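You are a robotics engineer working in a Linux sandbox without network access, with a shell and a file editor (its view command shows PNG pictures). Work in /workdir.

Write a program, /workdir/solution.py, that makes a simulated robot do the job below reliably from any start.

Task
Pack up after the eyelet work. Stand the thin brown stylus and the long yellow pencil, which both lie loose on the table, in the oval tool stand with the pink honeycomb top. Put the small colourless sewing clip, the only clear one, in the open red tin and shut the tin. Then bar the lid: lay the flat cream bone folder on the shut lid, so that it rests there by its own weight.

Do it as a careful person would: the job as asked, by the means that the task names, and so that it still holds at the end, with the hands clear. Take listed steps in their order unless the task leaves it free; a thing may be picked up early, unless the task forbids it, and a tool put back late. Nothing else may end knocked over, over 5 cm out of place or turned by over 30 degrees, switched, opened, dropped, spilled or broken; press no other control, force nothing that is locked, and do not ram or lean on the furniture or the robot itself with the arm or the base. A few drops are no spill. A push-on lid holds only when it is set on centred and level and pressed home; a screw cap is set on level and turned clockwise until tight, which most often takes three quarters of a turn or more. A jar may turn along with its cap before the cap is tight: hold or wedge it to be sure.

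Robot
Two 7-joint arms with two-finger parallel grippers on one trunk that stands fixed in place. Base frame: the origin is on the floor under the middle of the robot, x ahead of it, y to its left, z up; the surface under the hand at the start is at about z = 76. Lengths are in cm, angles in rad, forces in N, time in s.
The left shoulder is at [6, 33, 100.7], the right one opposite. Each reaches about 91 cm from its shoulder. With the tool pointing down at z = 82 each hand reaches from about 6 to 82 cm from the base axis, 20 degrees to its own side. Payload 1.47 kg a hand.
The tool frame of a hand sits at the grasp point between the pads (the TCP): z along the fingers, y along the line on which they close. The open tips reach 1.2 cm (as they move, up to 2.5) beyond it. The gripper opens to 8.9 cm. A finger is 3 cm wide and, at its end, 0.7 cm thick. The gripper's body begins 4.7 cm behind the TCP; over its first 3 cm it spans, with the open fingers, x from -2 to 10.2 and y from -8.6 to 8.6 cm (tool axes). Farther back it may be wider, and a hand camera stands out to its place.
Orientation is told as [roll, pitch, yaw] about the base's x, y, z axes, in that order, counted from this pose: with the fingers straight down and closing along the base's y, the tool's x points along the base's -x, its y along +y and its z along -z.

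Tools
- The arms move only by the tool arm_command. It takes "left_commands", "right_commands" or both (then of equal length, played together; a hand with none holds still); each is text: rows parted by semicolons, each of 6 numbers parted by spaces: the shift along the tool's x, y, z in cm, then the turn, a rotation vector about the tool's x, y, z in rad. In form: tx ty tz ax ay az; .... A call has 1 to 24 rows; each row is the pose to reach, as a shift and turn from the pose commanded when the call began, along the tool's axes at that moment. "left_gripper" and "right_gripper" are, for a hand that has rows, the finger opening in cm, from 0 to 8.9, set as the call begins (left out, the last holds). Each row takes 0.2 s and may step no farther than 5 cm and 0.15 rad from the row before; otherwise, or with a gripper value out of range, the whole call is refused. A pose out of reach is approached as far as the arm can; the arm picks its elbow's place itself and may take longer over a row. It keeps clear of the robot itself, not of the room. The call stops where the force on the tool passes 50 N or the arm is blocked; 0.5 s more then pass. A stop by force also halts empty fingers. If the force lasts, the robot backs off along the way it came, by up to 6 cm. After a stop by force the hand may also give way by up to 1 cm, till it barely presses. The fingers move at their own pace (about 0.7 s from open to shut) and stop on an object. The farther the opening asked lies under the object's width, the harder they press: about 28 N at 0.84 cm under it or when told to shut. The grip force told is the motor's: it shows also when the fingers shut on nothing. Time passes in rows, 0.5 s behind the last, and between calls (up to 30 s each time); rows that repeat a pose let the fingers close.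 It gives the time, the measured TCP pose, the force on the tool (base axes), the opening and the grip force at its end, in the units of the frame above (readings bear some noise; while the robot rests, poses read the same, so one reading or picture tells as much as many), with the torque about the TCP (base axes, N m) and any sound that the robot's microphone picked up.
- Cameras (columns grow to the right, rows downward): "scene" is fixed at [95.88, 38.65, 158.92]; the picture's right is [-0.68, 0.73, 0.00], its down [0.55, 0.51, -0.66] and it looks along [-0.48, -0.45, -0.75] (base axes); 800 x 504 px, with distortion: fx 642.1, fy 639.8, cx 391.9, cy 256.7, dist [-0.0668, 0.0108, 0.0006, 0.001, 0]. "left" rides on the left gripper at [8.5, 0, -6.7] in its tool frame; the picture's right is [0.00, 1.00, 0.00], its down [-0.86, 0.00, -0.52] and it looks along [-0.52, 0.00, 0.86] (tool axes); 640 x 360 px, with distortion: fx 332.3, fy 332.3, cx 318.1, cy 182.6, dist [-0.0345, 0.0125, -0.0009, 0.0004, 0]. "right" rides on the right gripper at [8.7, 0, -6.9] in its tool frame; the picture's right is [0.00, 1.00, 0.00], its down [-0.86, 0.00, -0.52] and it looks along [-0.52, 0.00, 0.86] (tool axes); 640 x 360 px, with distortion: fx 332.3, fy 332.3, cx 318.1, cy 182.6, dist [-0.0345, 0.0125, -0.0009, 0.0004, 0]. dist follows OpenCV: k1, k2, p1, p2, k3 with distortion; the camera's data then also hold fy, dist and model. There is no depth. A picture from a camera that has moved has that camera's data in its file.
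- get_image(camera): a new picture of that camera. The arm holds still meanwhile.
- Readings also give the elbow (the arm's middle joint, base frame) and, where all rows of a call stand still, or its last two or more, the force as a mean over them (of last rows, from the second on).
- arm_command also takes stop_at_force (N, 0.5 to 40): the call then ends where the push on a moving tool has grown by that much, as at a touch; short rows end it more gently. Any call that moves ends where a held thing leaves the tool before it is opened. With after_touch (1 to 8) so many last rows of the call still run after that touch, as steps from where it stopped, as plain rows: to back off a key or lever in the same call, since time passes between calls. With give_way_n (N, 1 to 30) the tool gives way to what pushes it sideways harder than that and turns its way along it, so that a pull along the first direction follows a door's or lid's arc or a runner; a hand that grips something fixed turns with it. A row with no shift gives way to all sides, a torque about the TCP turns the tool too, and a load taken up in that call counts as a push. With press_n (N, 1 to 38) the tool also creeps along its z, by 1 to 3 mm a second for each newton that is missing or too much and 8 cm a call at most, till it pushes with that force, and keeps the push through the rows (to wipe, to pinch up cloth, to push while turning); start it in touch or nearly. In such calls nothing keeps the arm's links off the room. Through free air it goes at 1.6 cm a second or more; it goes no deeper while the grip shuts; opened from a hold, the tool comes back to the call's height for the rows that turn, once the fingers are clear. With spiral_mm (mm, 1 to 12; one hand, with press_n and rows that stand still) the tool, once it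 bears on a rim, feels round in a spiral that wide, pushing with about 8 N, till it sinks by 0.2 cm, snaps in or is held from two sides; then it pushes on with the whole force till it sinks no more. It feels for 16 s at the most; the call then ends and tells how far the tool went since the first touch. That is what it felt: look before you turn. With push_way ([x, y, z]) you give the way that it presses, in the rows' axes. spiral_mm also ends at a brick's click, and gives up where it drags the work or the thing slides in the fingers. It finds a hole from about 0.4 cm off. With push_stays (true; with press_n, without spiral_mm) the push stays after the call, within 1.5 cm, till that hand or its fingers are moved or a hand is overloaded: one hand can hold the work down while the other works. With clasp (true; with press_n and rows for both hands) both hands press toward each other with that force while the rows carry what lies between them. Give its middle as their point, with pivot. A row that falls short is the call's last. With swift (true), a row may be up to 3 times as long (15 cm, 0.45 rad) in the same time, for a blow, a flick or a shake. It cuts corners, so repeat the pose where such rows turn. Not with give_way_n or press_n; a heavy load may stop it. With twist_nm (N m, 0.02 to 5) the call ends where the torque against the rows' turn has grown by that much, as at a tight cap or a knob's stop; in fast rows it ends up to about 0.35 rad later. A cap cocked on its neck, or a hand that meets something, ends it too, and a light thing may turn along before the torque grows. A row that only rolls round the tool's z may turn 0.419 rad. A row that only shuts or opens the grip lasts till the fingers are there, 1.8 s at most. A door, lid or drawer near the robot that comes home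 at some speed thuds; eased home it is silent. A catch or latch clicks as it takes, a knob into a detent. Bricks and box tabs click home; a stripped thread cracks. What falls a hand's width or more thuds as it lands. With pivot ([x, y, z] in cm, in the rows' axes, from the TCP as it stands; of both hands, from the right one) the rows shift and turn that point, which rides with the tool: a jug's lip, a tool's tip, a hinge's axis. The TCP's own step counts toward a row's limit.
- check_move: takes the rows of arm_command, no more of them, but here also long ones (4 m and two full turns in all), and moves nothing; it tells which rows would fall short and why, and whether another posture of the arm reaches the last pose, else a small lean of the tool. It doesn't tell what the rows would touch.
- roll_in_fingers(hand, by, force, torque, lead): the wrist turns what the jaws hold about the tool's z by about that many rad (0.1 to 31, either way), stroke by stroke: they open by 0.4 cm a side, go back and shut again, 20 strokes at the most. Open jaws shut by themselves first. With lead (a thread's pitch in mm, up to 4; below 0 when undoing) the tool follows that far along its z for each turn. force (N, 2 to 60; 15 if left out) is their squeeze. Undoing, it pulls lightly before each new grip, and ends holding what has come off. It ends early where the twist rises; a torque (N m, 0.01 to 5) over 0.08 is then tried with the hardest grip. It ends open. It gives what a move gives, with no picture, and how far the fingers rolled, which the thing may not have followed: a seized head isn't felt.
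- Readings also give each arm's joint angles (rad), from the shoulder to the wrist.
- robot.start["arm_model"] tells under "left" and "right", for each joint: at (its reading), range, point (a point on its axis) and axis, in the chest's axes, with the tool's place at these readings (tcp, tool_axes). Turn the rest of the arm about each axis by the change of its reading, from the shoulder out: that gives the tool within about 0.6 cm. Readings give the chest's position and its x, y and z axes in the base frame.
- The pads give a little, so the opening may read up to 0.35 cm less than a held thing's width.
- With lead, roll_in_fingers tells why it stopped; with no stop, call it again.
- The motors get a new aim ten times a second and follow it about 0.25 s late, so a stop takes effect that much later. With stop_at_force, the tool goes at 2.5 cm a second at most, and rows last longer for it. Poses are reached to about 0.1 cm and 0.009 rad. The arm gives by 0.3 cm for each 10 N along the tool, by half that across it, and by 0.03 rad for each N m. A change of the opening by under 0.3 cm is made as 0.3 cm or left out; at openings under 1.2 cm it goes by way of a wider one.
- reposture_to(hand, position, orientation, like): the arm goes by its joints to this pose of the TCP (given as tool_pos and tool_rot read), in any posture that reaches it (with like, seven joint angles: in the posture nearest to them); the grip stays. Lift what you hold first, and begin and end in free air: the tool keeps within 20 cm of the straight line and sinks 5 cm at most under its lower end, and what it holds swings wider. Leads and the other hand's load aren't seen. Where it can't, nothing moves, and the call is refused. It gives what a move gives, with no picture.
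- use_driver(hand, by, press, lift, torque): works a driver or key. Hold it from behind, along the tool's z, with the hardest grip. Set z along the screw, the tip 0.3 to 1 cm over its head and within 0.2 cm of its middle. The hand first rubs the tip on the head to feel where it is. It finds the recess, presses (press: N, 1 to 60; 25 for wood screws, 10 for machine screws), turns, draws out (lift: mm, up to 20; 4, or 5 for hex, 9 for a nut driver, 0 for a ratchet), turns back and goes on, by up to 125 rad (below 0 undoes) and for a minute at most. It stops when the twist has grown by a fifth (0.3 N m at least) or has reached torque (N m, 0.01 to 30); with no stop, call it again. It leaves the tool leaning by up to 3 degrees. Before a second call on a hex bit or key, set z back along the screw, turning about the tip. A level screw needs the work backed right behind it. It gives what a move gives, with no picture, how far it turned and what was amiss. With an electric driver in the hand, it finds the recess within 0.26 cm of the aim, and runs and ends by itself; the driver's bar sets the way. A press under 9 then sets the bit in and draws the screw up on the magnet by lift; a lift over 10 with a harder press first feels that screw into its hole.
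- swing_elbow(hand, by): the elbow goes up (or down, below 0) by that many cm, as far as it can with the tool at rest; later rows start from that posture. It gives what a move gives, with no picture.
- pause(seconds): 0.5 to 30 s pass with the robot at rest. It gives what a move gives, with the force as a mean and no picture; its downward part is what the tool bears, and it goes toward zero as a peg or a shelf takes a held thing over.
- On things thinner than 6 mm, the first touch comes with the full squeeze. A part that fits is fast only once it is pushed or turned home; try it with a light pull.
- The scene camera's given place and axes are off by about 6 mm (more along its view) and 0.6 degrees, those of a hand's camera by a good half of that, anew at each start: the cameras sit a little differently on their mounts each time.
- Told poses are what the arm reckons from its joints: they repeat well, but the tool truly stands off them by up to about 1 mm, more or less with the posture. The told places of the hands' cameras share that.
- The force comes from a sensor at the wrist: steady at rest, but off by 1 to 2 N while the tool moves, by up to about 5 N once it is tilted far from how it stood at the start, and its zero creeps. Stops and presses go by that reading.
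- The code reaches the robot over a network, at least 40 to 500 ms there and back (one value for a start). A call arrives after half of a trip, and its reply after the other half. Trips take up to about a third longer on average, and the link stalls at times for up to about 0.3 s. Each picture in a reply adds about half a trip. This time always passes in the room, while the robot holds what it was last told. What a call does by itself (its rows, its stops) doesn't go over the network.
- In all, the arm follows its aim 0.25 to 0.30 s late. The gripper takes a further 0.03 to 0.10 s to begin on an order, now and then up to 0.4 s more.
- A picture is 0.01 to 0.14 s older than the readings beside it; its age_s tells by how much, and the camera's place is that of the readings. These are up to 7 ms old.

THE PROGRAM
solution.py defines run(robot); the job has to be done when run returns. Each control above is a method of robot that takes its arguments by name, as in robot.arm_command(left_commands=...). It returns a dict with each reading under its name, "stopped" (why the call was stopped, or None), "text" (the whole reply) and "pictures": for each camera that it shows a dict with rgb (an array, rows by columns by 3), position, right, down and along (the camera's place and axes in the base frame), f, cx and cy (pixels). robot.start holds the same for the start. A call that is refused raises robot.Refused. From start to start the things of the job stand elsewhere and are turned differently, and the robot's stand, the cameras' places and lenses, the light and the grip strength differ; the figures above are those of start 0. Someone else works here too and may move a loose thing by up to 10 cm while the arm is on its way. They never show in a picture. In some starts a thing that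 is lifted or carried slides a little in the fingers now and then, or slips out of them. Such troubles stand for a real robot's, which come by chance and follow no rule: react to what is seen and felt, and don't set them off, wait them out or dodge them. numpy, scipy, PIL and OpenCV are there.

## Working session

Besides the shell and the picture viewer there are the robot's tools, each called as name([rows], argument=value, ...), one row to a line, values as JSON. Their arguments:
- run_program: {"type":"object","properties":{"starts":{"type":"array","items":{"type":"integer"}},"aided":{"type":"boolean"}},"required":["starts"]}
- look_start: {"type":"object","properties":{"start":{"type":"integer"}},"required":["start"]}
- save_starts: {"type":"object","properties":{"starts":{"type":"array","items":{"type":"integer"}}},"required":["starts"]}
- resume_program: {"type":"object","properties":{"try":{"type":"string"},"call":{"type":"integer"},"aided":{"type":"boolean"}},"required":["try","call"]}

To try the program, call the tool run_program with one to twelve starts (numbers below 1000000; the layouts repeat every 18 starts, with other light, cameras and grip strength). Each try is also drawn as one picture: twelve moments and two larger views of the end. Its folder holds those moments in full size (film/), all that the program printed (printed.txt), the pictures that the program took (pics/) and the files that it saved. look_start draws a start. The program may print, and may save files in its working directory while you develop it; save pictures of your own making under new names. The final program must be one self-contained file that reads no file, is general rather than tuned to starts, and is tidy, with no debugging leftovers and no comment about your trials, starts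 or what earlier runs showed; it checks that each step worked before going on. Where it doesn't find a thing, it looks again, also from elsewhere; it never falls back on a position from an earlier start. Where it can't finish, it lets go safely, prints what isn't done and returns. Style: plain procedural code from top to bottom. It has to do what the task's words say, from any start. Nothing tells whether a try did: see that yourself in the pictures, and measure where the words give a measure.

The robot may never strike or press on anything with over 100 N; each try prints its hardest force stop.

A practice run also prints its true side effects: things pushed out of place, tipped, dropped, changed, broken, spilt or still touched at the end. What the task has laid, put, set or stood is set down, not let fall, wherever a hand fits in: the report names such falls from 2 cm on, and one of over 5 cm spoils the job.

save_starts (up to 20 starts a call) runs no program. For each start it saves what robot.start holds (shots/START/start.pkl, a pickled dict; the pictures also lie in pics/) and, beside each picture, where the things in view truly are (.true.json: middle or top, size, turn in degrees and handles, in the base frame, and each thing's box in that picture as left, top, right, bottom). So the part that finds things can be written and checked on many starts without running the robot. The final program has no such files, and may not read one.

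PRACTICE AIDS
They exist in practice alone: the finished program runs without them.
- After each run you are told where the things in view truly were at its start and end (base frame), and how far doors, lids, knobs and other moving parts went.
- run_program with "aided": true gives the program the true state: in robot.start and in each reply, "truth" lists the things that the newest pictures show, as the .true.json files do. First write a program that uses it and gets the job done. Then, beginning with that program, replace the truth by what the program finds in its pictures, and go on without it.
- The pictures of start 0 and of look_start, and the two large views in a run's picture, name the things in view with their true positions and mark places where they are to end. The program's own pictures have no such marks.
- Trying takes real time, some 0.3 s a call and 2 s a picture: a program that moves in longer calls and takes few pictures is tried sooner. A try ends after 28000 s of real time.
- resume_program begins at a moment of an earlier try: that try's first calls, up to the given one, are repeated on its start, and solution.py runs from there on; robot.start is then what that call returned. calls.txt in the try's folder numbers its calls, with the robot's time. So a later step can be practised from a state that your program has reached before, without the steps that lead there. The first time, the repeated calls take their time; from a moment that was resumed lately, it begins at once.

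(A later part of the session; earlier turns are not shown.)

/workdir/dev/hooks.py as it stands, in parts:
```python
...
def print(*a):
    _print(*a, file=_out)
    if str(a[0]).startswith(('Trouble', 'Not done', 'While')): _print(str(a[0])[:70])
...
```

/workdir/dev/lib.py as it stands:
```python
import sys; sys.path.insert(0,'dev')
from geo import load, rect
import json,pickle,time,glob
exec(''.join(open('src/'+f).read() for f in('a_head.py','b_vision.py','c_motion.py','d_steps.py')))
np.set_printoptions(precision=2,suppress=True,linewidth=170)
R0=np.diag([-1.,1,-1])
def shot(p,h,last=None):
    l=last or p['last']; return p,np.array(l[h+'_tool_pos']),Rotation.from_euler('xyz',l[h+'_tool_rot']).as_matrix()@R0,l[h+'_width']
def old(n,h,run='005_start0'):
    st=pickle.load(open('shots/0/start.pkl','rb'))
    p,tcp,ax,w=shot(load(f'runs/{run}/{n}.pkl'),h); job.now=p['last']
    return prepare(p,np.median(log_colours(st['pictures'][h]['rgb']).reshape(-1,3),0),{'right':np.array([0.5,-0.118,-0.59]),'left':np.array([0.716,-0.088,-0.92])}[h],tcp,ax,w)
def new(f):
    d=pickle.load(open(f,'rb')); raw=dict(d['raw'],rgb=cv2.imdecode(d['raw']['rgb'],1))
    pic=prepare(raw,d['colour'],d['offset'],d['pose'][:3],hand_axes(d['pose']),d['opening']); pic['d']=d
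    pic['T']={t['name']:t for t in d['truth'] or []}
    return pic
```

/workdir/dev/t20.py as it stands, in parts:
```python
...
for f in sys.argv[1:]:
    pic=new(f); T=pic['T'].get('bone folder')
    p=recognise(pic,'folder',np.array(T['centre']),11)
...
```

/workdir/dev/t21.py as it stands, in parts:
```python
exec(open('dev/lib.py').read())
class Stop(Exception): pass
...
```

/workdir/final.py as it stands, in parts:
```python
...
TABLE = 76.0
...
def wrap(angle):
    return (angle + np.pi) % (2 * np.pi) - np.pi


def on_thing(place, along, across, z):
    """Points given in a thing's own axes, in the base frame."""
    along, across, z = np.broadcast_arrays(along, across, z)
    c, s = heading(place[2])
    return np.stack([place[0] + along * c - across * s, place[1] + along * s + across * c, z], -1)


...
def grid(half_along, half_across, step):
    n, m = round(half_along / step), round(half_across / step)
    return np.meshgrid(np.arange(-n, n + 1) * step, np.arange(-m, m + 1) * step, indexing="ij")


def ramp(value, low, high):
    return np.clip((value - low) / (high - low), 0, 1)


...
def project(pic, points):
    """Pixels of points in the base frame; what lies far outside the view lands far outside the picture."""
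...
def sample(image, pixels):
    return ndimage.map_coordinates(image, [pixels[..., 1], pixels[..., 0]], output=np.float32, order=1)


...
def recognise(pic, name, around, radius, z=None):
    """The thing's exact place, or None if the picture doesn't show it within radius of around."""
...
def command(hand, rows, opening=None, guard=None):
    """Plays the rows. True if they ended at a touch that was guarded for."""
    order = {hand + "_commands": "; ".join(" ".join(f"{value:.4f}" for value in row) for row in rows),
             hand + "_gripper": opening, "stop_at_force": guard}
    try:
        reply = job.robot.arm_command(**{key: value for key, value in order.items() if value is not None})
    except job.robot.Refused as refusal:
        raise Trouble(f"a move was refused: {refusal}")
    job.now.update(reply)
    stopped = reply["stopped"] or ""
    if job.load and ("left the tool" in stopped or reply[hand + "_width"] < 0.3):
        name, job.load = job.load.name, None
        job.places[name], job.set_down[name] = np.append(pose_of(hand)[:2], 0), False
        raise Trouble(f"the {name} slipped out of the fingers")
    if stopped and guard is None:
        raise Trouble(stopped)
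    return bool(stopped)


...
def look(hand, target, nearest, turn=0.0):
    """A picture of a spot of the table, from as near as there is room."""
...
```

```bash
cd /workdir && sed -n '/stand_rod.pinch.set_opening/,/Done: stand the stylus/p' runs/022_start111/log.txt | head -48 | cut -c1-220
```

```text
    87.7 stand_rod/pinch/set_opening r 1 [ 34.22 -12.87  78.8    1.62  -0.04   0.78] w 0.56 F [-0.2, 0.1, 0.8]   
    89.4 stand_rod/pinch/move r 4 [ 34.26 -12.81  80.27   1.62  -0.04   0.78] w 0.56 F [-0.3, 0.1, 0.4]   ([34.1, -10.0, 77.8], 3.0, 90)
    91.3 stand_rod/raise_rod/gauge_rod/travel/move r 5 [ 34.23 -12.87  86.88   1.62  -0.04   0.79] w 0.56 F [-0.1, 0.1, 0.6]   ([34.1, -10.1, 84.3], 3.0, 90)
    96.6 stand_rod/raise_rod/gauge_rod/travel/move r 22 [ 34.23 -12.58  87.21  -0.85  -0.04   0.78] w 0.56 F [-0.3, 0.0, 0.5]   ([34.2, -10.0, 84.5], -153.0, 27)
    98.7 stand_rod/raise_rod/gauge_rod/travel/move r 6 [ 34.21 -12.69  87.78  -1.52  -0.04   0.78] w 0.56 F [0.0, 0.3, 0.6]   ([34.1, -10.1, 85.0], 179.0, 1)
   100.2 stand_rod/raise_rod/gauge_rod/lower/move r 1 [ 34.34 -12.66  86.3   -1.52  -0.04   0.78] w 0.56 F [-0.1, 0.1, 0.7]   ([34.2, -10.1, 83.5], 179.0, 1)
   102.3 stand_rod/raise_rod/gauge_rod/lower/move r 15 [ 34.28 -12.67  85.24  -1.52  -0.04   0.78] w 0.56 F [-0.4, -0.3, 1.1] stopped in row  ([34.2, -10.1, 82.5], 179.0, 0)
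     lower -0.01
  PIC p07_stand_rod-raise_rod-gauge_rod offset [-0.19 -0.36 -0.04] real 192
     held_rod_end (array([325.59, 121.64]), ([34.2, -10.1, 82.5], 179.0, 0))
     rod_tip (array([ 5.03, -0.  ,  8.03]), array([ 34.18, -10.55,  76.  ]))
     rod_tip (array([ 5.03, -0.  ,  8.03]), array([ 34.18, -10.55,  76.  ]))
     rod_tip (array([ 5.03, -0.  ,  8.03]), array([ 34.18, -10.55,  76.  ]))
   104.6 stand_rod/insert_rod/travel/move r 4 [ 34.25 -12.6   90.15  -1.52  -0.04   0.78] w 0.56 F [-0.2, 0.1, 0.6]   ([34.2, -10.1, 87.4], 179.0, 0)
   107.1 stand_rod/insert_rod/travel/move r 8 [ 49.86 -18.03  90.11  -1.52  -0.04   0.79] w 0.56 F [0.2, 0.1, 1.2]   ([49.8, -15.5, 87.4], 178.0, 1)
   108.2 stand_rod/insert_rod/travel/move r 1 [ 49.69 -17.97  89.65  -1.52  -0.04   0.78] w 0.56 F [-0.2, 0.1, 0.8]   ([49.6, -15.4, 86.9], 178.0, 0)
  PIC p08_stand_rod-insert_rod offset [-0.19 -0.36 -0.04] real 205
     held_rod_end (array([324.99, 121.42]), ([49.6, -15.4, 86.9], 178.0, 0))
     fit_lattice (array([ 49.93, -18.23,   1.58]), -0.3, 0.92)
     fit_lattice (array([ 49.92, -17.9 ,   1.58]), 0.06, 0.96)
     rod_tip (array([ 4.39, -0.  ,  8.67]), array([34.13, -9.64, 76.  ]))
   110.5 stand_rod/insert_rod/move r 1 [ 49.32 -17.78  89.55  -1.52   0.01   0.68] w 0.56 F [0.0, 0.1, 0.7]   ([49.4, -15.5, 86.5], 178.0, 6)
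   114.7 stand_rod/insert_rod/move r 20 [ 49.18 -17.65  85.84  -1.51   0.01   0.68] w 0.56 F [0.2, -0.3, 1.1] stopped in row  ([49.3, -15.4, 82.9], 178.0, 7)
  MOVED embossing stylus [49.3, -15.4, 82.9] 178.0 -> [49.0, -14.3, 82.3] 180.0 25
   116.0 stand_rod/let_go/set_opening r 1 [ 49.17 -17.65  85.83  -1.52   0.01   0.68] w 1.87 F [-0.1, -0.1, 0.6]   
   118.0 stand_rod/move r 5 [ 49.49 -23.64  87.87  -1.51   0.01   0.68] w 1.87 F [0.0, 0.0, 0.8]   
   120.0 rod_stands/travel/move r 3 [ 49.51 -23.71  96.63  -1.52   0.01   0.68] w 1.87 F [-0.1, -0.1, 0.4]   
   123.8 rod_stands/travel/move r 14 [ 57.75 -23.26  98.86  -0.47  -0.16   0.15] w 8.87 F [0.7, -0.3, 0.2]   
  PIC p09_rod_stands offset [-0.25 -0.4  -0.07] real 228
     fit_lattice (array([ 50.02, -18.17,   1.57]), -0.46, 0.84)
   129.8 rod_stands/travel/move r 20 [ 39.83 -20.78  98.14  -2.07   0.45  -0.15] w 8.87 F [0.5, -0.2, 0.4]   
  PIC p10_rod_stands offset [-0.26 -0.46 -0.  ] real 235
     fit_lattice (array([ 49.91, -18.1 ,   1.58]), -0.49, 0.85)
     standing_rod ('stylus', (array([[ 49.5 , -15.7 ,  79.4 ],
       [ 47.76, -11.8 ,  88.06]]), np.float32(0.988406)), ([49.0, -14.3, 82.3], 180.0, 25))
Done: stand the stylus in the stand
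   184.3 stand_rod/pinch/set_opening r 1 [ 42.69 -37.51  78.82   0.86   0.51   0.6 ] w 0.72 F [-0.4, 0.2, 0.8]   
   186.0 stand_rod/pinch/move r 4 [ 42.7  -37.49  80.3    0.86   0.51   0.6 ] w 0.72 F [0.1, 0.2, 0.7]   ([44.0, -36.0, 77.8], -41.0, 90)
   188.0 stand_rod/raise_rod/gauge_rod/travel/move r 5 [ 42.71 -37.49  87.     0.86   0.51   0.6 ] w 0.72 F [0.2, 0.1, 0.7]   ([44.0, -36.0, 84.5], -41.0, 90)
   193.3 stand_rod/raise_rod/gauge_rod/travel/move r 22 [ 42.48 -37.84  87.54  -1.62   0.51   0.59] w 0.72 F [-0.1, 0.0, 0.3]   ([43.9, -35.9, 85.6], 168.0, 27)
   195.4 stand_rod/raise_rod/gauge_rod/travel/move r 6 [ 42.38 -37.86  88.07  -2.28   0.51   0.6 ] w 0.72 F [0.1, 0.0, 0.5]   ([44.0, -36.0, 86.2], 139.0, 1)
   196.9 stand_rod/raise_rod/gauge_rod/lower/move r 1 [ 42.31 -37.91  86.46  -2.29   0.52   0.6 ] w 0.72 F [0.1, 0.1, 0.6]   ([44.0, -36.0, 84.5], 139.0, 1)
   199.0 stand_rod/raise_rod/gauge_rod/lower/move r 14 [ 42.36 -37.91  85.41  -2.29   0.52   0.6 ] w 0.72 F [-0.6, 0.4, 1.6] stopped in row  ([44.0, -36.0, 83.5], 139.0, 1)
     lower -0.09
  PIC p14_stand_rod-raise_rod-gauge_rod offset [-0.26 -0.46 -0.  ] real 325
     held_rod_end (array([327.71, 105.03]), ([44.0, -36.0, 83.5], 139.0, 1))
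     rod_tip (array([ 5.1 , -0.  ,  8.22]), array([ 43.82, -36.19,  76.  ]))
     rod_tip (array([ 5.1 , -0.  ,  8.22]), array([ 43.82, -36.19,  76.  ]))
```

```bash
cd /workdir && for d in runs/015_start* runs/022_start*; do [ -f $d/log.txt ] || continue; echo "$d gauges=$(grep -c 'PIC.*gauge_rod' $d/log.txt) $(grep -E '^Trouble' $d/log.txt | grep -E 'slip|shift|turned' | sed 's/Trouble: the //; s/ out of the fingers//' | tr '\n' ';') | $(grep -E 'MOVED sewing' $d/log.txt | head -1 | cut -c20-80)"; done; echo; grep -h -B3 "folder slipped" runs/015_start*/log.txt runs/022_start10[16]/log.txt | grep -v MOVED | cut -c1-190 | head -50
```

```text
runs/015_start10 gauges=2  |  [62.1, 13.3, 77.3] -90.0 -> [62.1, 13.3, 76.4] -90.0 0
runs/015_start11 gauges=2 folder slipped;folder slipped; |  [52.3, 8.2, 77.4] -91.0 -> [52.2, 8.4, 76.4] -90.0 0
runs/015_start13 gauges=2  |  [62.2, -1.3, 77.4] -89.0 -> [62.5, -1.0, 76.4] -92.0 0
runs/015_start15 gauges=2  |  [57.2, -1.6, 77.5] -90.0 -> [57.2, -1.6, 76.4] -90.0 0
runs/015_start16 gauges=2  |  [52.1, 8.5, 77.4] -90.0 -> [52.2, 8.4, 76.4] -89.0 0
runs/015_start17 gauges=2 folder slipped; |  [46.0, 12.0, 76.3] -90.0 -> [41.0, 8.2, 76.3] 7.0 0
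runs/015_start18 gauges=2  |  [53.3, 8.4, 77.3] -60.0 -> [53.3, 8.4, 76.4] -60.0 0
runs/015_start21 gauges=2  |  [46.0, 12.0, 76.3] -90.0 -> [49.8, 7.0, 76.3] -93.0 0
runs/015_start23 gauges=3  |  [53.5, 18.2, 77.4] 127.0 -> [53.4, 18.2, 76.4] 127.0 0
runs/015_start4 gauges=2  |  [51.0, 32.0, 76.3] -90.0 -> [55.1, 36.0, 76.3] -98.0 0
runs/015_start7 gauges=2  |  [52.1, 3.3, 77.3] -90.0 -> [52.1, 3.2, 76.4] -89.0 0
runs/015_start8 gauges=2  |  [43.4, 8.2, 77.4] -53.0 -> [43.3, 8.2, 76.4] -53.0 0
runs/022_start100 gauges=2 folder slipped;folder slipped;folder slipped; |  [62.1, 13.3, 77.5] -90.0 -> [62.0, 13.4, 76.4] -90.0 0
runs/022_start101 gauges=2 folder slipped; |  [52.1, 8.2, 77.4] -90.0 -> [52.1, 8.2, 76.4] -91.0 0
runs/022_start102 gauges=2  |  [61.0, 12.0, 76.3] -90.0 -> [63.2, 17.7, 76.3] -94.0 0
runs/022_start103 gauges=2  |  [61.9, -1.4, 77.4] -90.0 -> [62.0, -1.4, 76.4] -89.0 0
runs/022_start104 gauges=2  |  [47.1, -1.9, 77.5] -91.0 -> [47.1, -1.9, 76.4] -90.0 0
runs/022_start105 gauges=2  |  [57.1, -1.7, 77.5] -90.0 -> [56.7, -1.6, 76.4] -83.0 0
runs/022_start106 gauges=2 folder slipped; |  [52.3, 8.4, 77.5] -90.0 -> [52.4, 8.3, 76.4] -91.0 0
runs/022_start107 gauges=2  |  [46.0, 12.0, 76.3] -90.0 -> [39.6, 8.7, 76.3] -26.0 0
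runs/022_start108 gauges=2  |  [56.0, 22.0, 76.3] -90.0 -> [64.7, 20.7, 76.3] -129.0 0
runs/022_start109 gauges=2  |  [43.4, 13.5, 77.5] 127.0 -> [43.3, 13.5, 76.4] 127.0 0
runs/022_start111 gauges=2  |  [43.5, -1.9, 77.4] -135.0 -> [43.6, -1.8, 76.4] -135.0 0
runs/022_start113 gauges=2  |  [53.5, 17.9, 77.3] -143.0 -> [53.6, 17.9, 76.4] -143.0 0

   291.0 lay_folder/follow/travel/move r 4 [ 69.1  -16.6   85.24   0.1    0.     0.  ] w 1.85 F [-0.7, -0.2, -0.5]   ([73.7, -16.1, 83.0], -174.0, 1)
   294.6 lay_folder/follow/travel/move r 14 [48.54  8.61 87.88  0.78  0.    0.  ] w 0.0 F [-0.3, -0.6, -0.4] stopped in row  
Trouble: the folder slipped out of the fingers
--
   323.2 lay_folder/follow/travel/move l 1 [48.53 16.77 81.4   0.47 -0.    0.  ] w 1.85 F [-0.2, -0.5, -0.2]   ([48.1, 16.6, 79.1], -153.0, 1)
   324.5 lay_folder/follow/travel/move l 5 [48.28 11.09 86.72  0.07  0.    0.  ] w 0.0 F [-0.2, -0.2, 0.0] stopped in row  
Trouble: the folder slipped out of the fingers
--
     recognise ('shut tin', array([43.73,  1.07,  1.23]), ([43.8, 1.2, 76.5], -110.0, 0))
   331.6 lay_folder/travel/move r 4 [39.68 -0.85 81.68  0.44 -0.01 -0.  ] w 0.0 F [0.2, 0.0, 0.1] stopped in row  
Trouble: the folder slipped out of the fingers
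--
   356.6 lay_folder/follow/travel/move r 4 [ 76.44 -15.82  86.05   0.1    0.29   0.04] w 1.83 F [-0.7, -0.1, -0.4]   ([73.5, -16.1, 83.4], -174.0, 2)
   360.8 lay_folder/follow/travel/move r 18 [46.89  9.   86.72  0.01  0.31  0.  ] w 0.0 F [0.1, -0.3, 0.2] stopped in row  
Trouble: the folder slipped out of the fingers
--
   294.8 lay_folder/pinch/move r 4 [ 70.06 -16.5   80.34   0.11   0.15   0.02] w 1.85 F [-0.2, -0.2, -0.3]   ([73.6, -16.1, 77.9], -174.0, 0)
   296.1 lay_folder/follow/travel/move r 4 [ 70.07 -16.51  84.62   0.11   0.15   0.02] w 0.0 F [-0.1, -0.4, -0.2] stopped in row  
Trouble: the folder slipped out of the fingers
```

```bash
cd /workdir && cat src/b_vision.py
```

```text
# ---------------------------------------------------------------- geometry

def heading(angle):
    return np.array([np.cos(angle), np.sin(angle)])


def wrap(angle):
    return (angle + np.pi) % (2 * np.pi) - np.pi


def on_thing(place, along, across, z):
    """Points given in a thing's own axes, in the base frame."""
    along, across, z = np.broadcast_arrays(along, across, z)
    c, s = heading(place[2])
    return np.stack([place[0] + along * c - across * s, place[1] + along * s + across * c, z], -1)


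def distance(a, b):
    return np.hypot(*(a[:2] - b[:2]))


def in_thing(place, xy):
    d = np.asarray(xy)[..., :2] - place[:2]
    return d @ heading(place[2]), d @ heading(place[2] + np.pi / 2)


def outline(along, across, length, width, corner):
    """Signed distance from a rounded rectangle, negative inside."""
    u, v = np.abs(along) - length / 2 + corner, np.abs(across) - width / 2 + corner
    return np.hypot(np.maximum(u, 0), np.maximum(v, 0)) + np.minimum(np.maximum(u, v), 0) - corner


def grid(half_along, half_across, step):
    n, m = round(half_along / step), round(half_across / step)
    return np.meshgrid(np.arange(-n, n + 1) * step, np.arange(-m, m + 1) * step, indexing="ij")


def ramp(value, low, high):
    return np.clip((value - low) / (high - low), 0, 1)


def improve(score, start, steps):
    """Climbs from start to the nearest top of score."""
    start = np.array(start, float)
    simplex = np.vstack([start, start + np.diag(steps)])
    best = optimize.minimize(lambda q: -score(q), start, method="Nelder-Mead",
                             options={"initial_simplex": simplex, "xatol": 2e-3, "fatol": 1e-4, "maxfev": 400})
    return best.x, -best.fun


# ---------------------------------------------------------------- pictures

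def project(pic, points):
    """Pixels of points in the base frame; what lies far outside the view lands far outside the picture."""
    d = np.asarray(points, float) - pic["position"]
    depth = np.maximum(d @ pic["along"], 0.1)
    x, y = np.clip(d @ pic["right"] / depth, -2, 2), np.clip(d @ pic["down"] / depth, -2, 2)
    k1, k2, p1, p2, k3 = pic["dist"]
    r = x * x + y * y
    gain = 1 + r * (k1 + r * (k2 + r * k3))
    return np.stack([pic["cx"] + pic["f"] * (x * gain + 2 * p1 * x * y + p2 * (r + 2 * x * x)),
                     pic["cy"] + pic["fy"] * (y * gain + p1 * (r + 2 * y * y) + 2 * p2 * x * y)], -1)


def at_height(pic, pixel, z):
    """The point at height z that a pixel shows."""
    matrix = np.array([[pic["f"], 0, pic["cx"]], [0, pic["fy"], pic["cy"]], [0, 0, 1]])
    x, y = cv2.undistortPoints(np.array([[pixel]], float), matrix, np.array(pic["dist"], float)).ravel()
    ray = x * pic["right"] + y * pic["down"] + pic["along"]
    return pic["position"] + ray * (z - pic["position"][2]) / ray[2]


def sample(image, pixels):
    return ndimage.map_coordinates(image, [pixels[..., 1], pixels[..., 0]], output=np.float32, order=1)


def log_colours(rgb):
    return np.log(cv2.GaussianBlur(rgb.astype(np.float32), (0, 0), 0.6) + 4)


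def prepare(raw, table_colour, offset, tcp, axes, opening):
    """A hand's picture with its camera put right, its colours told against the table's, and its fingers masked."""
    pic = dict(raw, position=raw["position"] + axes @ offset)
    r, g, b = np.moveaxis(log_colours(raw["rgb"]) - table_colour, -1, 0)
    pic.update(light=g, blue=b, red=r - g, yellow=g - b)
    seen = np.ones(g.shape, np.uint8)
    end = np.interp(opening, [3, 5, OPEN], [FINGER_END, 2.3, 1.25]) + 0.2
    for side in (-1, 1):
        corners = [(x, side * (opening / 2 + y), z) for x in (-1.7, 1.7)
                   for y, z in ((-0.1, end), (1.0, end), (-0.1, end - 5.5), (3.0, end - 5.5))]
        cv2.fillConvexPoly(seen, cv2.convexHull(project(pic, tcp + np.array(corners) @ axes.T).astype(np.int32)), 0)
    pic["seen"] = seen.astype(np.float32)
    return pic


def without(pic, points):
    """The picture with the part that these points of the room span left out."""
    hull = cv2.convexHull(project(pic, points).astype(np.int32))
    return dict(pic, seen=cv2.fillConvexPoly(pic["seen"].copy(), hull, 0))


def camera_offset(shots):
    """How far a hand's camera sits off its told place, from the outline of the open fingers.

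    The fingers are dark and stay put, so the brightest of several pictures shows them best.
    """
    raw, tcp, axes, opening = shots[-1]
    bright = np.max([log_colours(shot[0]["rgb"]).mean(2) for shot in shots], 0)
    t = np.linspace(0, 1, 10)[:, None]
    lines = [(np.array(a) + t * np.subtract(b, a) + [0, opening / 2, 0]) * [1, side, 1] for side in (-1, 1) for a, b in FINGER_EDGES]
    points = tcp + np.array(lines) @ axes.T
    way = np.diff(project(raw, points[:, [0, -1]]), axis=1)
    out = way[..., ::-1] * [1, -1] / np.linalg.norm(way, axis=-1, keepdims=True) * np.repeat([1, -1], len(FINGER_EDGES))[:, None, None]

    def contrast(offset, reach):
        pixels = project(raw, points - axes @ offset)
        return np.tanh((sample(bright, pixels + reach * out) - sample(bright, pixels - reach * out)) / 0.7).mean()

    offset = max(np.stack(np.meshgrid(*[np.arange(-0.9, 1, 0.3)] * 3), -1).reshape(-1, 3), key=lambda o: contrast(o, 6))
    for reach in (6, 3, 1):
        offset, _ = improve(lambda o: contrast(o, reach), offset, [0.03 * reach] * 3)
    return offset


def top_view(pic, z, step, around=None, radius=None):
    """The picture laid out on the level plane at height z: rows run along x, columns along y."""
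    low, high = AREA if around is None else (around[:2] - radius, around[:2] + radius)
    x, y = np.meshgrid(np.arange(low[0], high[0], step), np.arange(low[1], high[1], step), indexing="ij")
    pixels = project(pic, np.stack([x, y, np.full_like(x, z)], -1))
    view = {key: sample(pic[key], pixels) for key in ("light", "red", "yellow", "seen")}
    view.update(low=low, step=step, seen=view["seen"] > 0.99)
    return view


def in_view(view, values, points):
    return sample(values, (points[..., 1::-1] - view["low"][::-1]) / view["step"])


def narrow(view, values, width):
    """By how much the values stand out as something narrower than width."""
    size = int(width / view["step"]) // 2 * 2 + 1
    disc = cv2.getStructuringElement(cv2.MORPH_ELLIPSE, (size, size))
    values = cv2.GaussianBlur(values, (0, 0), 0.6)
    return values - cv2.morphologyEx(np.where(view["seen"], values, np.float32(9)), cv2.MORPH_OPEN, disc)


def bare_table(pic):
    """The cells of the map that the picture shows as bare table."""
    view = top_view(pic, TABLE, CELL / 2)
    light, red, yellow = (cv2.GaussianBlur(view[key], (0, 0), 0.8) for key in ("light", "red", "yellow"))
    even = ndimage.maximum_filter(light, 5) - ndimage.minimum_filter(light, 5) < 0.16
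    plain = even & view["seen"] & (np.abs(light) < 0.45) & (np.abs(red) < 0.12) & (np.abs(yellow) < 0.16)
    return ndimage.binary_opening(ndimage.binary_closing(plain), iterations=3)[::2, ::2]


# ---------------------------------------------------------------- what the things look like
# Each look is a list of (clue, zone, weight): the mean of a clue (0 to 1) over a zone in the thing's axes.

def rod_zones(clue, name):
    body, width = RODS[name]["length"] - RODS[name]["cone"], RODS[name]["width"]
    return [(clue, lambda a, b: outline(a, b, body, width, 0.1) < -0.05, 1),
            (clue, lambda a, b: np.abs(outline(a, b, body, width, 0.1) - 0.55) < 0.25, -1)]


def pencil_look(v):
    return rod_zones(ramp(narrow(v, v["yellow"], 1.8), 0.1, 0.5) * ramp(v["yellow"], 0.35, 0.6), "pencil")


def stylus_look(v):
    brown = ramp(narrow(v, v["red"] + v["yellow"], 1.5), 0.06, 0.24) * ramp(v["light"], 0.15, -0.1)
    return rod_zones(brown * ramp(v["red"], 0.6, 0.45) * ramp(v["yellow"], 0.4, 0.25) * ramp(v["yellow"], -0.08, 0.02), "stylus")


def clip_look(v):
    pale = ramp(narrow(v, v["light"], 2.2), 0.1, 0.35)
    clear = pale * ramp(np.abs(v["red"] + 0.09), 0.2, 0.11) * ramp(np.abs(v["yellow"] + 0.03), 0.16, 0.09)
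    return [(clear, lambda a, b: outline(a, b, 2.7, 1.0, 0.1) < 0, 1),
            (pale, lambda a, b: np.abs(outline(a, b, 2.7, 1.0, 0.1) - 0.45) < 0.3, -1.5),
            (ramp(np.abs(v["light"]), 0.4, 0.7), lambda a, b: np.abs(outline(a, b, 2.7, 1.0, 0.1) - 0.9) < 0.6, -0.6)]


def folder_edge(along, across):
    """Signed distance from the folder's outline; its pointed end lies towards +along."""
    half = 0.9 * np.sqrt(np.clip(1 - (np.maximum(along - 4.6, 0) / 2.75) ** 2, 0, 1))
    return np.maximum(outline(along, across, 14.5, 1.8, 0.6), np.abs(across) - half)


def folder_look(v):
    bright = ramp(v["light"], 0.25, 0.55)
    cream = bright * ramp(v["yellow"], -0.08, -0.02) * ramp(v["yellow"], 0.3, 0.22) * ramp(v["red"], 0.1, 0.02)
    return [(cream, lambda a, b: folder_edge(a, b) < -0.05, 1),
            (bright, lambda a, b: np.abs(folder_edge(a, b) - 0.35) < 0.25, -1)]


def tin_edge(along, across):
    """Signed distance from the tin's rim; its hinge lies towards +along."""
    return outline(along, across, 7.25, 6.35, 0.8)


def open_tin_look(v):
    pale = ramp(v["light"], -0.15, 0.45) * ramp(v["red"], 0.25, 0.05)
    red = ramp(v["red"], 0.4, 0.7)
    return [(pale, lambda a, b: tin_edge(a, b) < -0.3, 0.7),
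            (pale, lambda a, b: np.abs(tin_edge(a, b) - 0.6) < 0.35, -0.7),
            (red, lambda a, b: (np.abs(a - 4.4) < 0.5) & (np.abs(b) < 2.3), 0.6),
            (red, lambda a, b: tin_edge(a, b) < -0.3, -1),
            (red, lambda a, b: (np.abs(tin_edge(a, b) - 1.0) < 0.4) & (a < 2), -0.6)]


def shut_tin_look(v):
    red = ramp(v["red"], 0.25, 0.45)
    return [(red, lambda a, b: np.abs(tin_edge(a, b) + 0.15) < 0.22, 1),
            (red, lambda a, b: np.abs(tin_edge(a, b) + 0.9) < 0.3, -0.7),
            (red, lambda a, b: np.abs(tin_edge(a, b) - 0.6) < 0.3, -0.7)]


def stand_edge(along, across):
    return outline(along, across, 10.3, 5.3, 2.65)


def stand_look(v):
    rosy = ramp(v["red"], 0.08, 0.2)
    pink = rosy * ramp(v["light"], -0.1, 0.2)
    return [(pink, lambda a, b: np.abs(stand_edge(a, b) + 0.33) < 0.25, 1),
            (ramp(v["light"], 0.2, -0.3) * rosy, lambda a, b: stand_edge(a, b) < -0.8, 0.5),
            (pink, lambda a, b: stand_edge(a, b) < -0.8, -0.5),
            (rosy, lambda a, b: np.abs(stand_edge(a, b) - 0.6) < 0.3, -0.7)]


# name: look, height of what is seen, half size, angles to try, least score in a close look, distance for that
LOOKS = {"stylus": (stylus_look, TABLE + 0.3, 6.5, np.arange(0, 180, 3), 0.55, 22),
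         "pencil": (pencil_look, TABLE + 0.35, 7.7, np.arange(0, 180, 3), 0.55, 23),
         "clip": (clip_look, TABLE + 0.55, 3.0, np.arange(0, 180, 12), 0.72, 20),
         "folder": (folder_look, TABLE + 0.7, 8.0, np.arange(0, 360, 5), 0.55, 27),
         "open tin": (open_tin_look, TABLE + 0.6, 6.2, np.arange(0, 360, 8), 0.8, 24),
         "shut tin": (shut_tin_look, TIN_TOP, 5.8, np.arange(0, 180, 6), 0.4, 24),
         "stand": (stand_look, STAND_TOP, 6.3, np.arange(0, 180, 6), 0.7, 24)}


def match(pic, name, around, radius, z=None):
    """The place within radius of around at which the picture looks most like the thing, and the score of that."""
    look, height, half, angles = LOOKS[name][:4]
    z = height if z is None else z
    view = top_view(pic, z, 0.15 if BOXES[name][0][2] < 1.5 else 0.25, around, radius + half)
    parts = [(np.float32(clue * view["seen"]), zone, weight) for clue, zone, weight in look(view)]
    x, y = grid(half, half, view["step"])
    rim = len(x) // 2
    best, place = -9, None
    for yaw in np.radians(angles):
        a, b = in_thing(np.array([0, 0, yaw]), np.stack([x, y], -1))
        total = sum(cv2.filter2D(clue, -1, np.float32(zone(a, b) * weight / zone(a, b).sum())) for clue, zone, weight in parts)
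        _, top, _, (column, row) = cv2.minMaxLoc(total[rim:-rim, rim:-rim])
        if top > best:
            best, place = top, np.append(view["low"] + (np.array([row, column]) + rim) * view["step"], yaw)

    view = top_view(pic, z, 0.06, place, half + 2.5)
    a, b = grid(half, half, 0.09)
    parts = [(cv2.GaussianBlur(np.float32(clue * view["seen"]), (0, 0), 1), a[zone(a, b)], b[zone(a, b)], weight)
             for clue, zone, weight in look(view)]
    return improve(lambda q: sum(weight * in_view(view, clue, on_thing(q, a, b, 0)).mean() for clue, a, b, weight in parts),
                   place, [0.15, 0.15, 0.04])


def rod_point(pic, name, body):
    """From the place of a rod's body: the rod's middle with the yaw towards its point, or None if the ends look alike."""
    length, cone = RODS[name]["length"], RODS[name]["cone"]
    along, across = np.meshgrid((length - cone) / 2 + np.linspace(0.45, cone - 0.1, 14), [-0.7, 0.7, -0.1, 0, 0.1])
    marks = []
    for side in (1, -1):
        pixels = project(pic, on_thing(body, side * along, across, LOOKS[name][1]))
        beside, middle = np.split(sample(pic["light"], pixels), [2])
        stands_out = np.maximum(middle.max(0) - beside.max(0), beside.min(0) - middle.min(0))
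        marks.append(np.mean(np.clip(stands_out, 0, 0.4) * sample(pic["seen"], pixels).min(0)))
    yaw = body[2] + np.pi * (marks[1] > marks[0])
    return np.append(body[:2] + heading(yaw) * cone / 2, wrap(yaw)) if abs(marks[0] - marks[1]) > 0.08 else None


def lattice(along, across):
    """Brightness of the stand's top: a solid rim round a lattice of overlapping rings."""
    u, v = (along - HOLES[0][0] + 0.9) % 1.8 - 0.9, (across - HOLES[0][1] + 0.9) % 1.8 - 0.9
    rib = np.min([np.abs(np.hypot(u - i, v - j) - 1.275) for i, j in ((1.8, 0), (-1.8, 0), (0, 1.8), (0, -1.8))], 0)
    return np.maximum(ramp(rib, 0.15, 0.01), ramp(stand_edge(along, across), -0.72, -0.58))


def fit_lattice(pic, place):
    """The stand's exact place near the given one, by how much the picture shows its top too high, and the fit's score."""
    a, b = grid(5.2, 2.7, 0.07)
    keep = (stand_edge(a, b) < -0.3) & (sample(pic["seen"], project(pic, on_thing(place, a, b, STAND_TOP))) > 0.99)
    if keep.sum() < 2500:
        return place, 0.0, 0.0
    a, b = a[keep], b[keep]
    model = lattice(a, b) - lattice(a, b).mean()
    model /= np.linalg.norm(model)
    image = np.exp(pic["light"])
    sight = (np.append(place[:2], STAND_TOP) - pic["position"]) / (STAND_TOP - pic["position"][2])

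    def score(q):
        values = sample(image, project(pic, on_thing(q, a, b, STAND_TOP) + sight * q[3]))
        return values @ model / (np.linalg.norm(values - values.mean()) + 1e-6)

    shifts = np.stack(grid(0.9, 0.9, 0.15), -1).reshape(-1, 2)
    best, fit = improve(score, max((np.r_[place[:2] + d, place[2], 0] for d in shifts), key=score), [0.08, 0.08, 0.02, 0.15])
    return best[:3], best[3], fit


def fit_rim(pic, place):
    """The open tin's exact place, from the thin bright line of its rim."""
    view = top_view(pic, TIN_RIM, 0.04, place, 6.5)
    line = cv2.GaussianBlur(np.float32(ramp(narrow(view, view["light"], 0.45), 0.03, 0.4) * view["seen"]), (0, 0), 1.5)
    a, b = grid(4, 3.5, 0.04)
    keep = (np.abs(tin_edge(a, b)) < 0.03) & (a < 3.2)

    def score(q):
        return in_view(view, line, on_thing(q, a[keep], b[keep], 0)).mean()

    shifts = np.stack(grid(0.6, 0.6, 0.1), -1).reshape(-1, 2)
    return improve(score, max((place + [dx, dy, turn] for dx, dy in shifts for turn in (-0.06, 0, 0.06)), key=score), [0.05, 0.05, 0.02])


def recognise(pic, name, around, radius, z=None):
    """The thing's exact place, or None if the picture doesn't show it within radius of around."""
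    place, score = match(pic, name, around, radius, z)
    if score < LOOKS[name][4]:
        return None
    if name in RODS:
        return rod_point(pic, name, place)
    if name == "stand":
        place, _, fit = max((fit_lattice(pic, place + [0, 0, turn]) for turn in (0, np.pi)), key=lambda f: f[2])
        return place if fit > 0.55 else None
    if name == "open tin":
        exact, fit = fit_rim(pic, place)
        return exact if fit > 0.25 else place
    return place


def held_rod_end(pic, name, tip, way):
    """The pixel at which the body of a held rod ends, sought along the line on which the rod is thought to lie."""
    points = tip + (np.arange(-2.6, 1.8, 0.02)[:, None] - RODS[name]["cone"]) * way
    profile = np.mean([sample(pic["blue"], project(pic, points + across * pic["right"])) for across in (-0.08, 0, 0.08)], 0)
    steps = ndimage.correlate1d(profile, np.r_[np.full(15, -1 / 15), 0, np.full(15, 1 / 15)], mode="nearest")
    first = np.argmax(steps > max(0.12, 0.35 * steps.max()))
    end = first + np.argmax(steps[first:first + 20])
    return project(pic, points[end]) if steps[end] > 0.12 else None


def standing_rod(pics, name, stand):
    """The foot and the top of the line out of the stand on which two of the pictures show the rod, and the score of that."""
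    a, b = grid(4.5, 2.0, 0.4)
    feet = on_thing(stand, a, b, STAND_TOP)[stand_edge(a, b) < -0.6]
    x, y = grid(0.55, 0.55, 0.025)
    ways = np.stack([x, y, np.ones_like(x)], -1).reshape(-1, 3)
    ways = (ways * RODS[name]["length"] / np.linalg.norm(ways, axis=1, keepdims=True)) - ways * (STAND_TOP - STAND_FLOOR)
    clues = [cv2.GaussianBlur(np.float32(LOOKS[name][0](dict(pic, step=0.085, seen=pic["seen"] > 0))[0][0]), (0, 0), 1) for pic in pics]

    def scores(foot):
        points = foot + np.linspace(0.35, 0.92, 8)[:, None, None] * ways
        return np.sort([sample(clue, project(pic, points)).mean(0) for pic, clue in zip(pics, clues)], 0)[-2]

    table = np.array([scores(foot) for foot in feet])
    foot, way = np.unravel_index(table.argmax(), table.shape)
    return np.array([feet[foot], feet[foot] + ways[way]]), table.max()


def tin_floor(pic, tin):
    """The tin and its surroundings laid out in its own axes: these axes, the brightness, and the distance from the eyelets."""
    a, b = grid(6.0, 5.6, 0.08)
    pixels = project(pic, on_thing(tin, a, b, TABLE + 0.4))
    inside = {"step": 0.08, "seen": (tin_edge(a, b) < -0.2) & (a < 3.2)}
    copper = ramp(narrow(inside, sample(pic["red"] + pic["yellow"], pixels), 1.3), 0.08, 0.3) * inside["seen"]
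    disc = np.hypot(*grid(0.48, 0.48, 0.08)) < 0.45
    blobs = cv2.GaussianBlur(cv2.filter2D(copper, -1, disc / disc.sum()), (0, 0), 1)
    middles = (blobs == ndimage.maximum_filter(blobs, 9)) & (blobs > 0.22)
    return a, b, sample(pic["light"], pixels), ndimage.distance_transform_edt(~middles, 0.08) - 0.4


def clip_shapes():
    """For each yaw to try, the signed distance from the outline of a clip that lies so."""
    points = np.stack(grid(2.0, 2.0, 0.08), -1)
    return [(yaw, outline(*in_thing(np.array([0, 0, yaw]), points), 2.7, 1.0, 0.1)) for yaw in np.arange(0, np.pi, np.pi / 24)]


def free_spot(pic, tin):
    """The place in the tin's own axes at which the clip has the most room; the lid minds it least far from the hinge."""
    a, b, _, from_eyelets = tin_floor(pic, tin)
    room = np.minimum(from_eyelets, -0.1 - tin_edge(a, b))
    best = []
    for yaw, shape in clip_shapes():
        least = cv2.GaussianBlur(cv2.erode(room, np.uint8(shape < 0)), (0, 0), 1) - 0.06 * a
        best.append((least.max(), a.flat[least.argmax()], b.flat[least.argmax()], yaw))
    return np.array(max(best)[1:])


def clip_at_tin(pic, tin):
    """Where in the tin's own axes the clip shows, darker than the tin's floor or paler than the table, and whether it
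    lies clear of the rim and the eyelets; or None."""
    a, b, light, from_eyelets = tin_floor(pic, tin)
    inside, outside = ({"step": 0.08, "seen": (side * tin_edge(a, b) > 0.15) & (a < 3.3)} for side in (-1, 1))
    marks = narrow(inside, -light, 1.7) * inside["seen"] + narrow(outside, light, 1.7) * outside["seen"]
    marks = marks - np.maximum(ndimage.grey_opening(marks, (45, 1)), ndimage.grey_opening(marks, (1, 45)))
    marks = ramp(marks, 0.05, 0.18) * (from_eyelets > 0.15)
    best = []
    for yaw, shape in clip_shapes():
        body, round_it = shape < 0, np.abs(shape - 0.3) < 0.2
        score = cv2.filter2D(marks, -1, body / body.sum() - round_it / round_it.sum()) * (tin_edge(a, b) < 0.8)
        best.append((score.max(), a.flat[score.argmax()], b.flat[score.argmax()], yaw))
    score, *spot = max(best)
    covered = outline(*in_thing(np.array(spot), np.stack([a, b], -1)), 2.7, 1.0, 0.1) < 0
    return (np.array(spot), from_eyelets[covered].min() > -0.15 and tin_edge(a, b)[covered].max() < 0) if score > 0.28 else None
```

```bash
cd /workdir && cat > dev/t22.py <<'E'
exec(open('dev/lib.py').read())
def litter(pic, folder, along, across):
    return ramp(sample(pic["light"], project(pic, on_thing(folder, along, across, TABLE + 0.3))), 0.3, 0.5).mean()
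for f in sorted(glob.glob('runs/0[12][52]_start*/p*lay_folder-find-look.pkl')):
    pic=new(f); T=pic['T'].get('bone folder')
    if not T: continue
    p=recognise(pic,'folder',np.array(T['centre']),11)
    if p is None: print(f,None); continue
    if abs(wrap(p[2]-np.radians(T['yaw'])))>1.5: p[2]+=np.pi
    a,b=grid(0.5,1.0,0.1); a2,b2=grid(2,1.2,0.1)
    print(f[5:22],p,np.subtract(T['centre'][:2],p[:2]),[round(float(litter(pic,p,w*(8.3+a),b)),2) for w in(-1,1)],[round(float(litter(pic,p,w*(9.8+a2),b2)),2) for w in(-1,1)])
E
python dev/t22.py
```

```text
015_start10/p24_l [ 83.42 -11.22   3.24] [0.18 0.12] [1.0, 0.03] [1.0, 0.01]
015_start11/p24_l [ 73.59 -16.12   3.24] [0.01 0.02] [1.0, 0.02] [1.0, 0.01]
015_start11/p26_l [48.16 16.38  3.6 ] [0.04 0.12] [0.0, 0.0] [0.0, 0.0]
015_start11/p27_l [48.14 16.55  3.6 ] [ 0.06 -0.05] [0.0, 0.0] [0.0, 0.0]
015_start13/p24_l [ 83.37 -26.1    3.25] [ 0.23 -0.  ] [1.0, 0.01] [1.0, 0.0]
015_start13/p26_l [ 83.17 -23.54   3.63] [ 0.13 -0.06] [0.79, 0.13] [0.9, 0.03]
015_start13/p27_l [ 83.19 -23.53   3.63] [ 0.11 -0.07] [0.75, 0.1] [0.88, 0.02]
015_start15/p24_l [ 78.39 -26.09   3.24] [ 0.21 -0.01] [1.0, 0.02] [1.0, 0.01]
015_start15/p25_l [ 78.54 -25.91   3.25] [ 0.16 -0.09] [1.0, 0.02] [1.0, 0.01]
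015_start16/p24_l [ 73.5  -16.16   3.24] [0.1  0.06] [1.0, 0.03] [1.0, 0.01]
015_start17/p27_l [ 68.39 -26.24   3.24] [0.21 0.14] [1.0, 0.02] [0.95, 0.01]
015_start17/p28_l [ 68.38 -26.22   3.24] [0.22 0.12] [1.0, 0.01] [1.0, 0.0]
015_start18/p24_l [ 78.56 -16.31   3.24] [0.04 0.21] [1.0, 0.02] [1.0, 0.01]
015_start18/p26_l [ 78.85 -15.98   3.29] [-0.05  0.18] [1.0, 0.07] [1.0, 0.02]
015_start23/p26_l [78.43 -6.27  3.25] [0.17 0.17] [1.0, 0.03] [1.0, 0.01]
015_start23/p28_l [78.15 -6.31  3.26] [0.25 0.11] [1.0, 0.0] [1.0, 0.0]
015_start4/p28_la [73.38 -6.27  3.25] [0.22 0.17] [1.0, 0.01] [1.0, 0.0]
015_start4/p30_la [73.6  -5.34  3.4 ] [0.1  0.14] [1.0, 0.08] [1.0, 0.02]
015_start7/p24_la [ 73.66 -20.91   3.25] [-0.06 -0.19] [1.0, 0.02] [1.0, 0.01]
015_start8/p24_la [ 68.51 -16.26   3.25] [0.09 0.16] [1.0, 0.02] [1.0, 0.01]
022_start100/p24_ [ 83.57 -11.16   3.25] [0.03 0.06] [1.0, 0.06] [1.0, 0.02]
022_start100/p26_ [ 81.33 -11.39   3.25] [0.07 0.09] [0.53, 0.0] [0.88, 0.0]
022_start100/p28_ [76.96 -5.25  3.36] [0.24 0.05] [0.01, 0.0] [0.05, 0.12]
022_start100/p29_ [77.18 -5.23  3.36] [0.02 0.03] [0.0, 0.0] [0.0, 0.04]
022_start100/p31_ [72.39  8.12  3.41] [ 0.31 -0.02] [0.0, 0.0] [0.17, 0.0]
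022_start101/p24_ [ 73.45 -16.11   3.25] [0.15 0.01] [1.0, 0.02] [1.0, 0.01]
022_start101/p26_ [ 73.37 -16.12   3.24] [ 0.23 -0.08] [1.0, 0.0] [1.0, 0.0]
022_start101/p28_ [45.98  6.74  3.41] [-0.08 -0.14] [0.0, 0.0] [0.0, 0.0]
022_start102/p27_ [ 83.37 -25.95   3.25] [ 0.23 -0.15] [1.0, 0.02] [1.0, 0.01]
022_start103/p24_ [ 83.47 -26.27   3.24] [0.13 0.17] [1.0, 0.03] [1.0, 0.01]
022_start104/p24_ [ 68.47 -26.06   3.24] [ 0.13 -0.04] [0.98, 0.01] [0.97, 0.0]
022_start104/p25_ [ 68.4  -26.06   3.24] [ 0.2  -0.04] [1.0, 0.03] [1.0, 0.01]
022_start105/p24_ [ 78.35 -26.12   3.24] [0.25 0.02] [1.0, 0.01] [1.0, 0.01]
022_start106/p24_ [ 73.5  -16.11   3.25] [0.1  0.01] [1.0, 0.04] [1.0, 0.01]
022_start106/p26_ [ 73.12 -16.07   3.25] [ 0.28 -0.03] [1.0, 0.0] [1.0, 0.0]
022_start106/p27_ [ 73.12 -16.09   3.25] [ 0.28 -0.01] [1.0, 0.0] [1.0, 0.0]
022_start107/p29_ [ 68.56 -26.16   3.25] [0.04 0.06] [0.99, 0.02] [0.8, 0.0]
022_start107/p30_ [ 68.54 -26.16   3.25] [0.06 0.06] [1.0, 0.0] [0.99, 0.0]
022_start108/p27_ [ 78.38 -16.08   3.24] [ 0.22 -0.02] [1.0, 0.03] [1.0, 0.01]
022_start109/p24_ [ 68.37 -11.06   3.25] [ 0.23 -0.04] [1.0, 0.01] [1.0, 0.0]
022_start109/p26_ [68.18 -9.64  3.34] [ 0.22 -0.16] [0.14, 0.0] [0.62, 0.0]
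022_start109/p28_ [67.92 -8.48  3.56] [ 0.18 -0.12] [0.05, 0.04] [0.29, 0.02]
022_start111/p24_ [ 68.61 -26.17   3.26] [-0.01  0.07] [1.0, 0.02] [0.47, 0.01]
022_start111/p25_ [ 68.45 -26.11   3.25] [0.15 0.01] [1.0, 0.0] [1.0, 0.0]
022_start113/p24_ [78.39 -6.26  3.25] [0.21 0.16] [1.0, 0.02] [1.0, 0.01]
```

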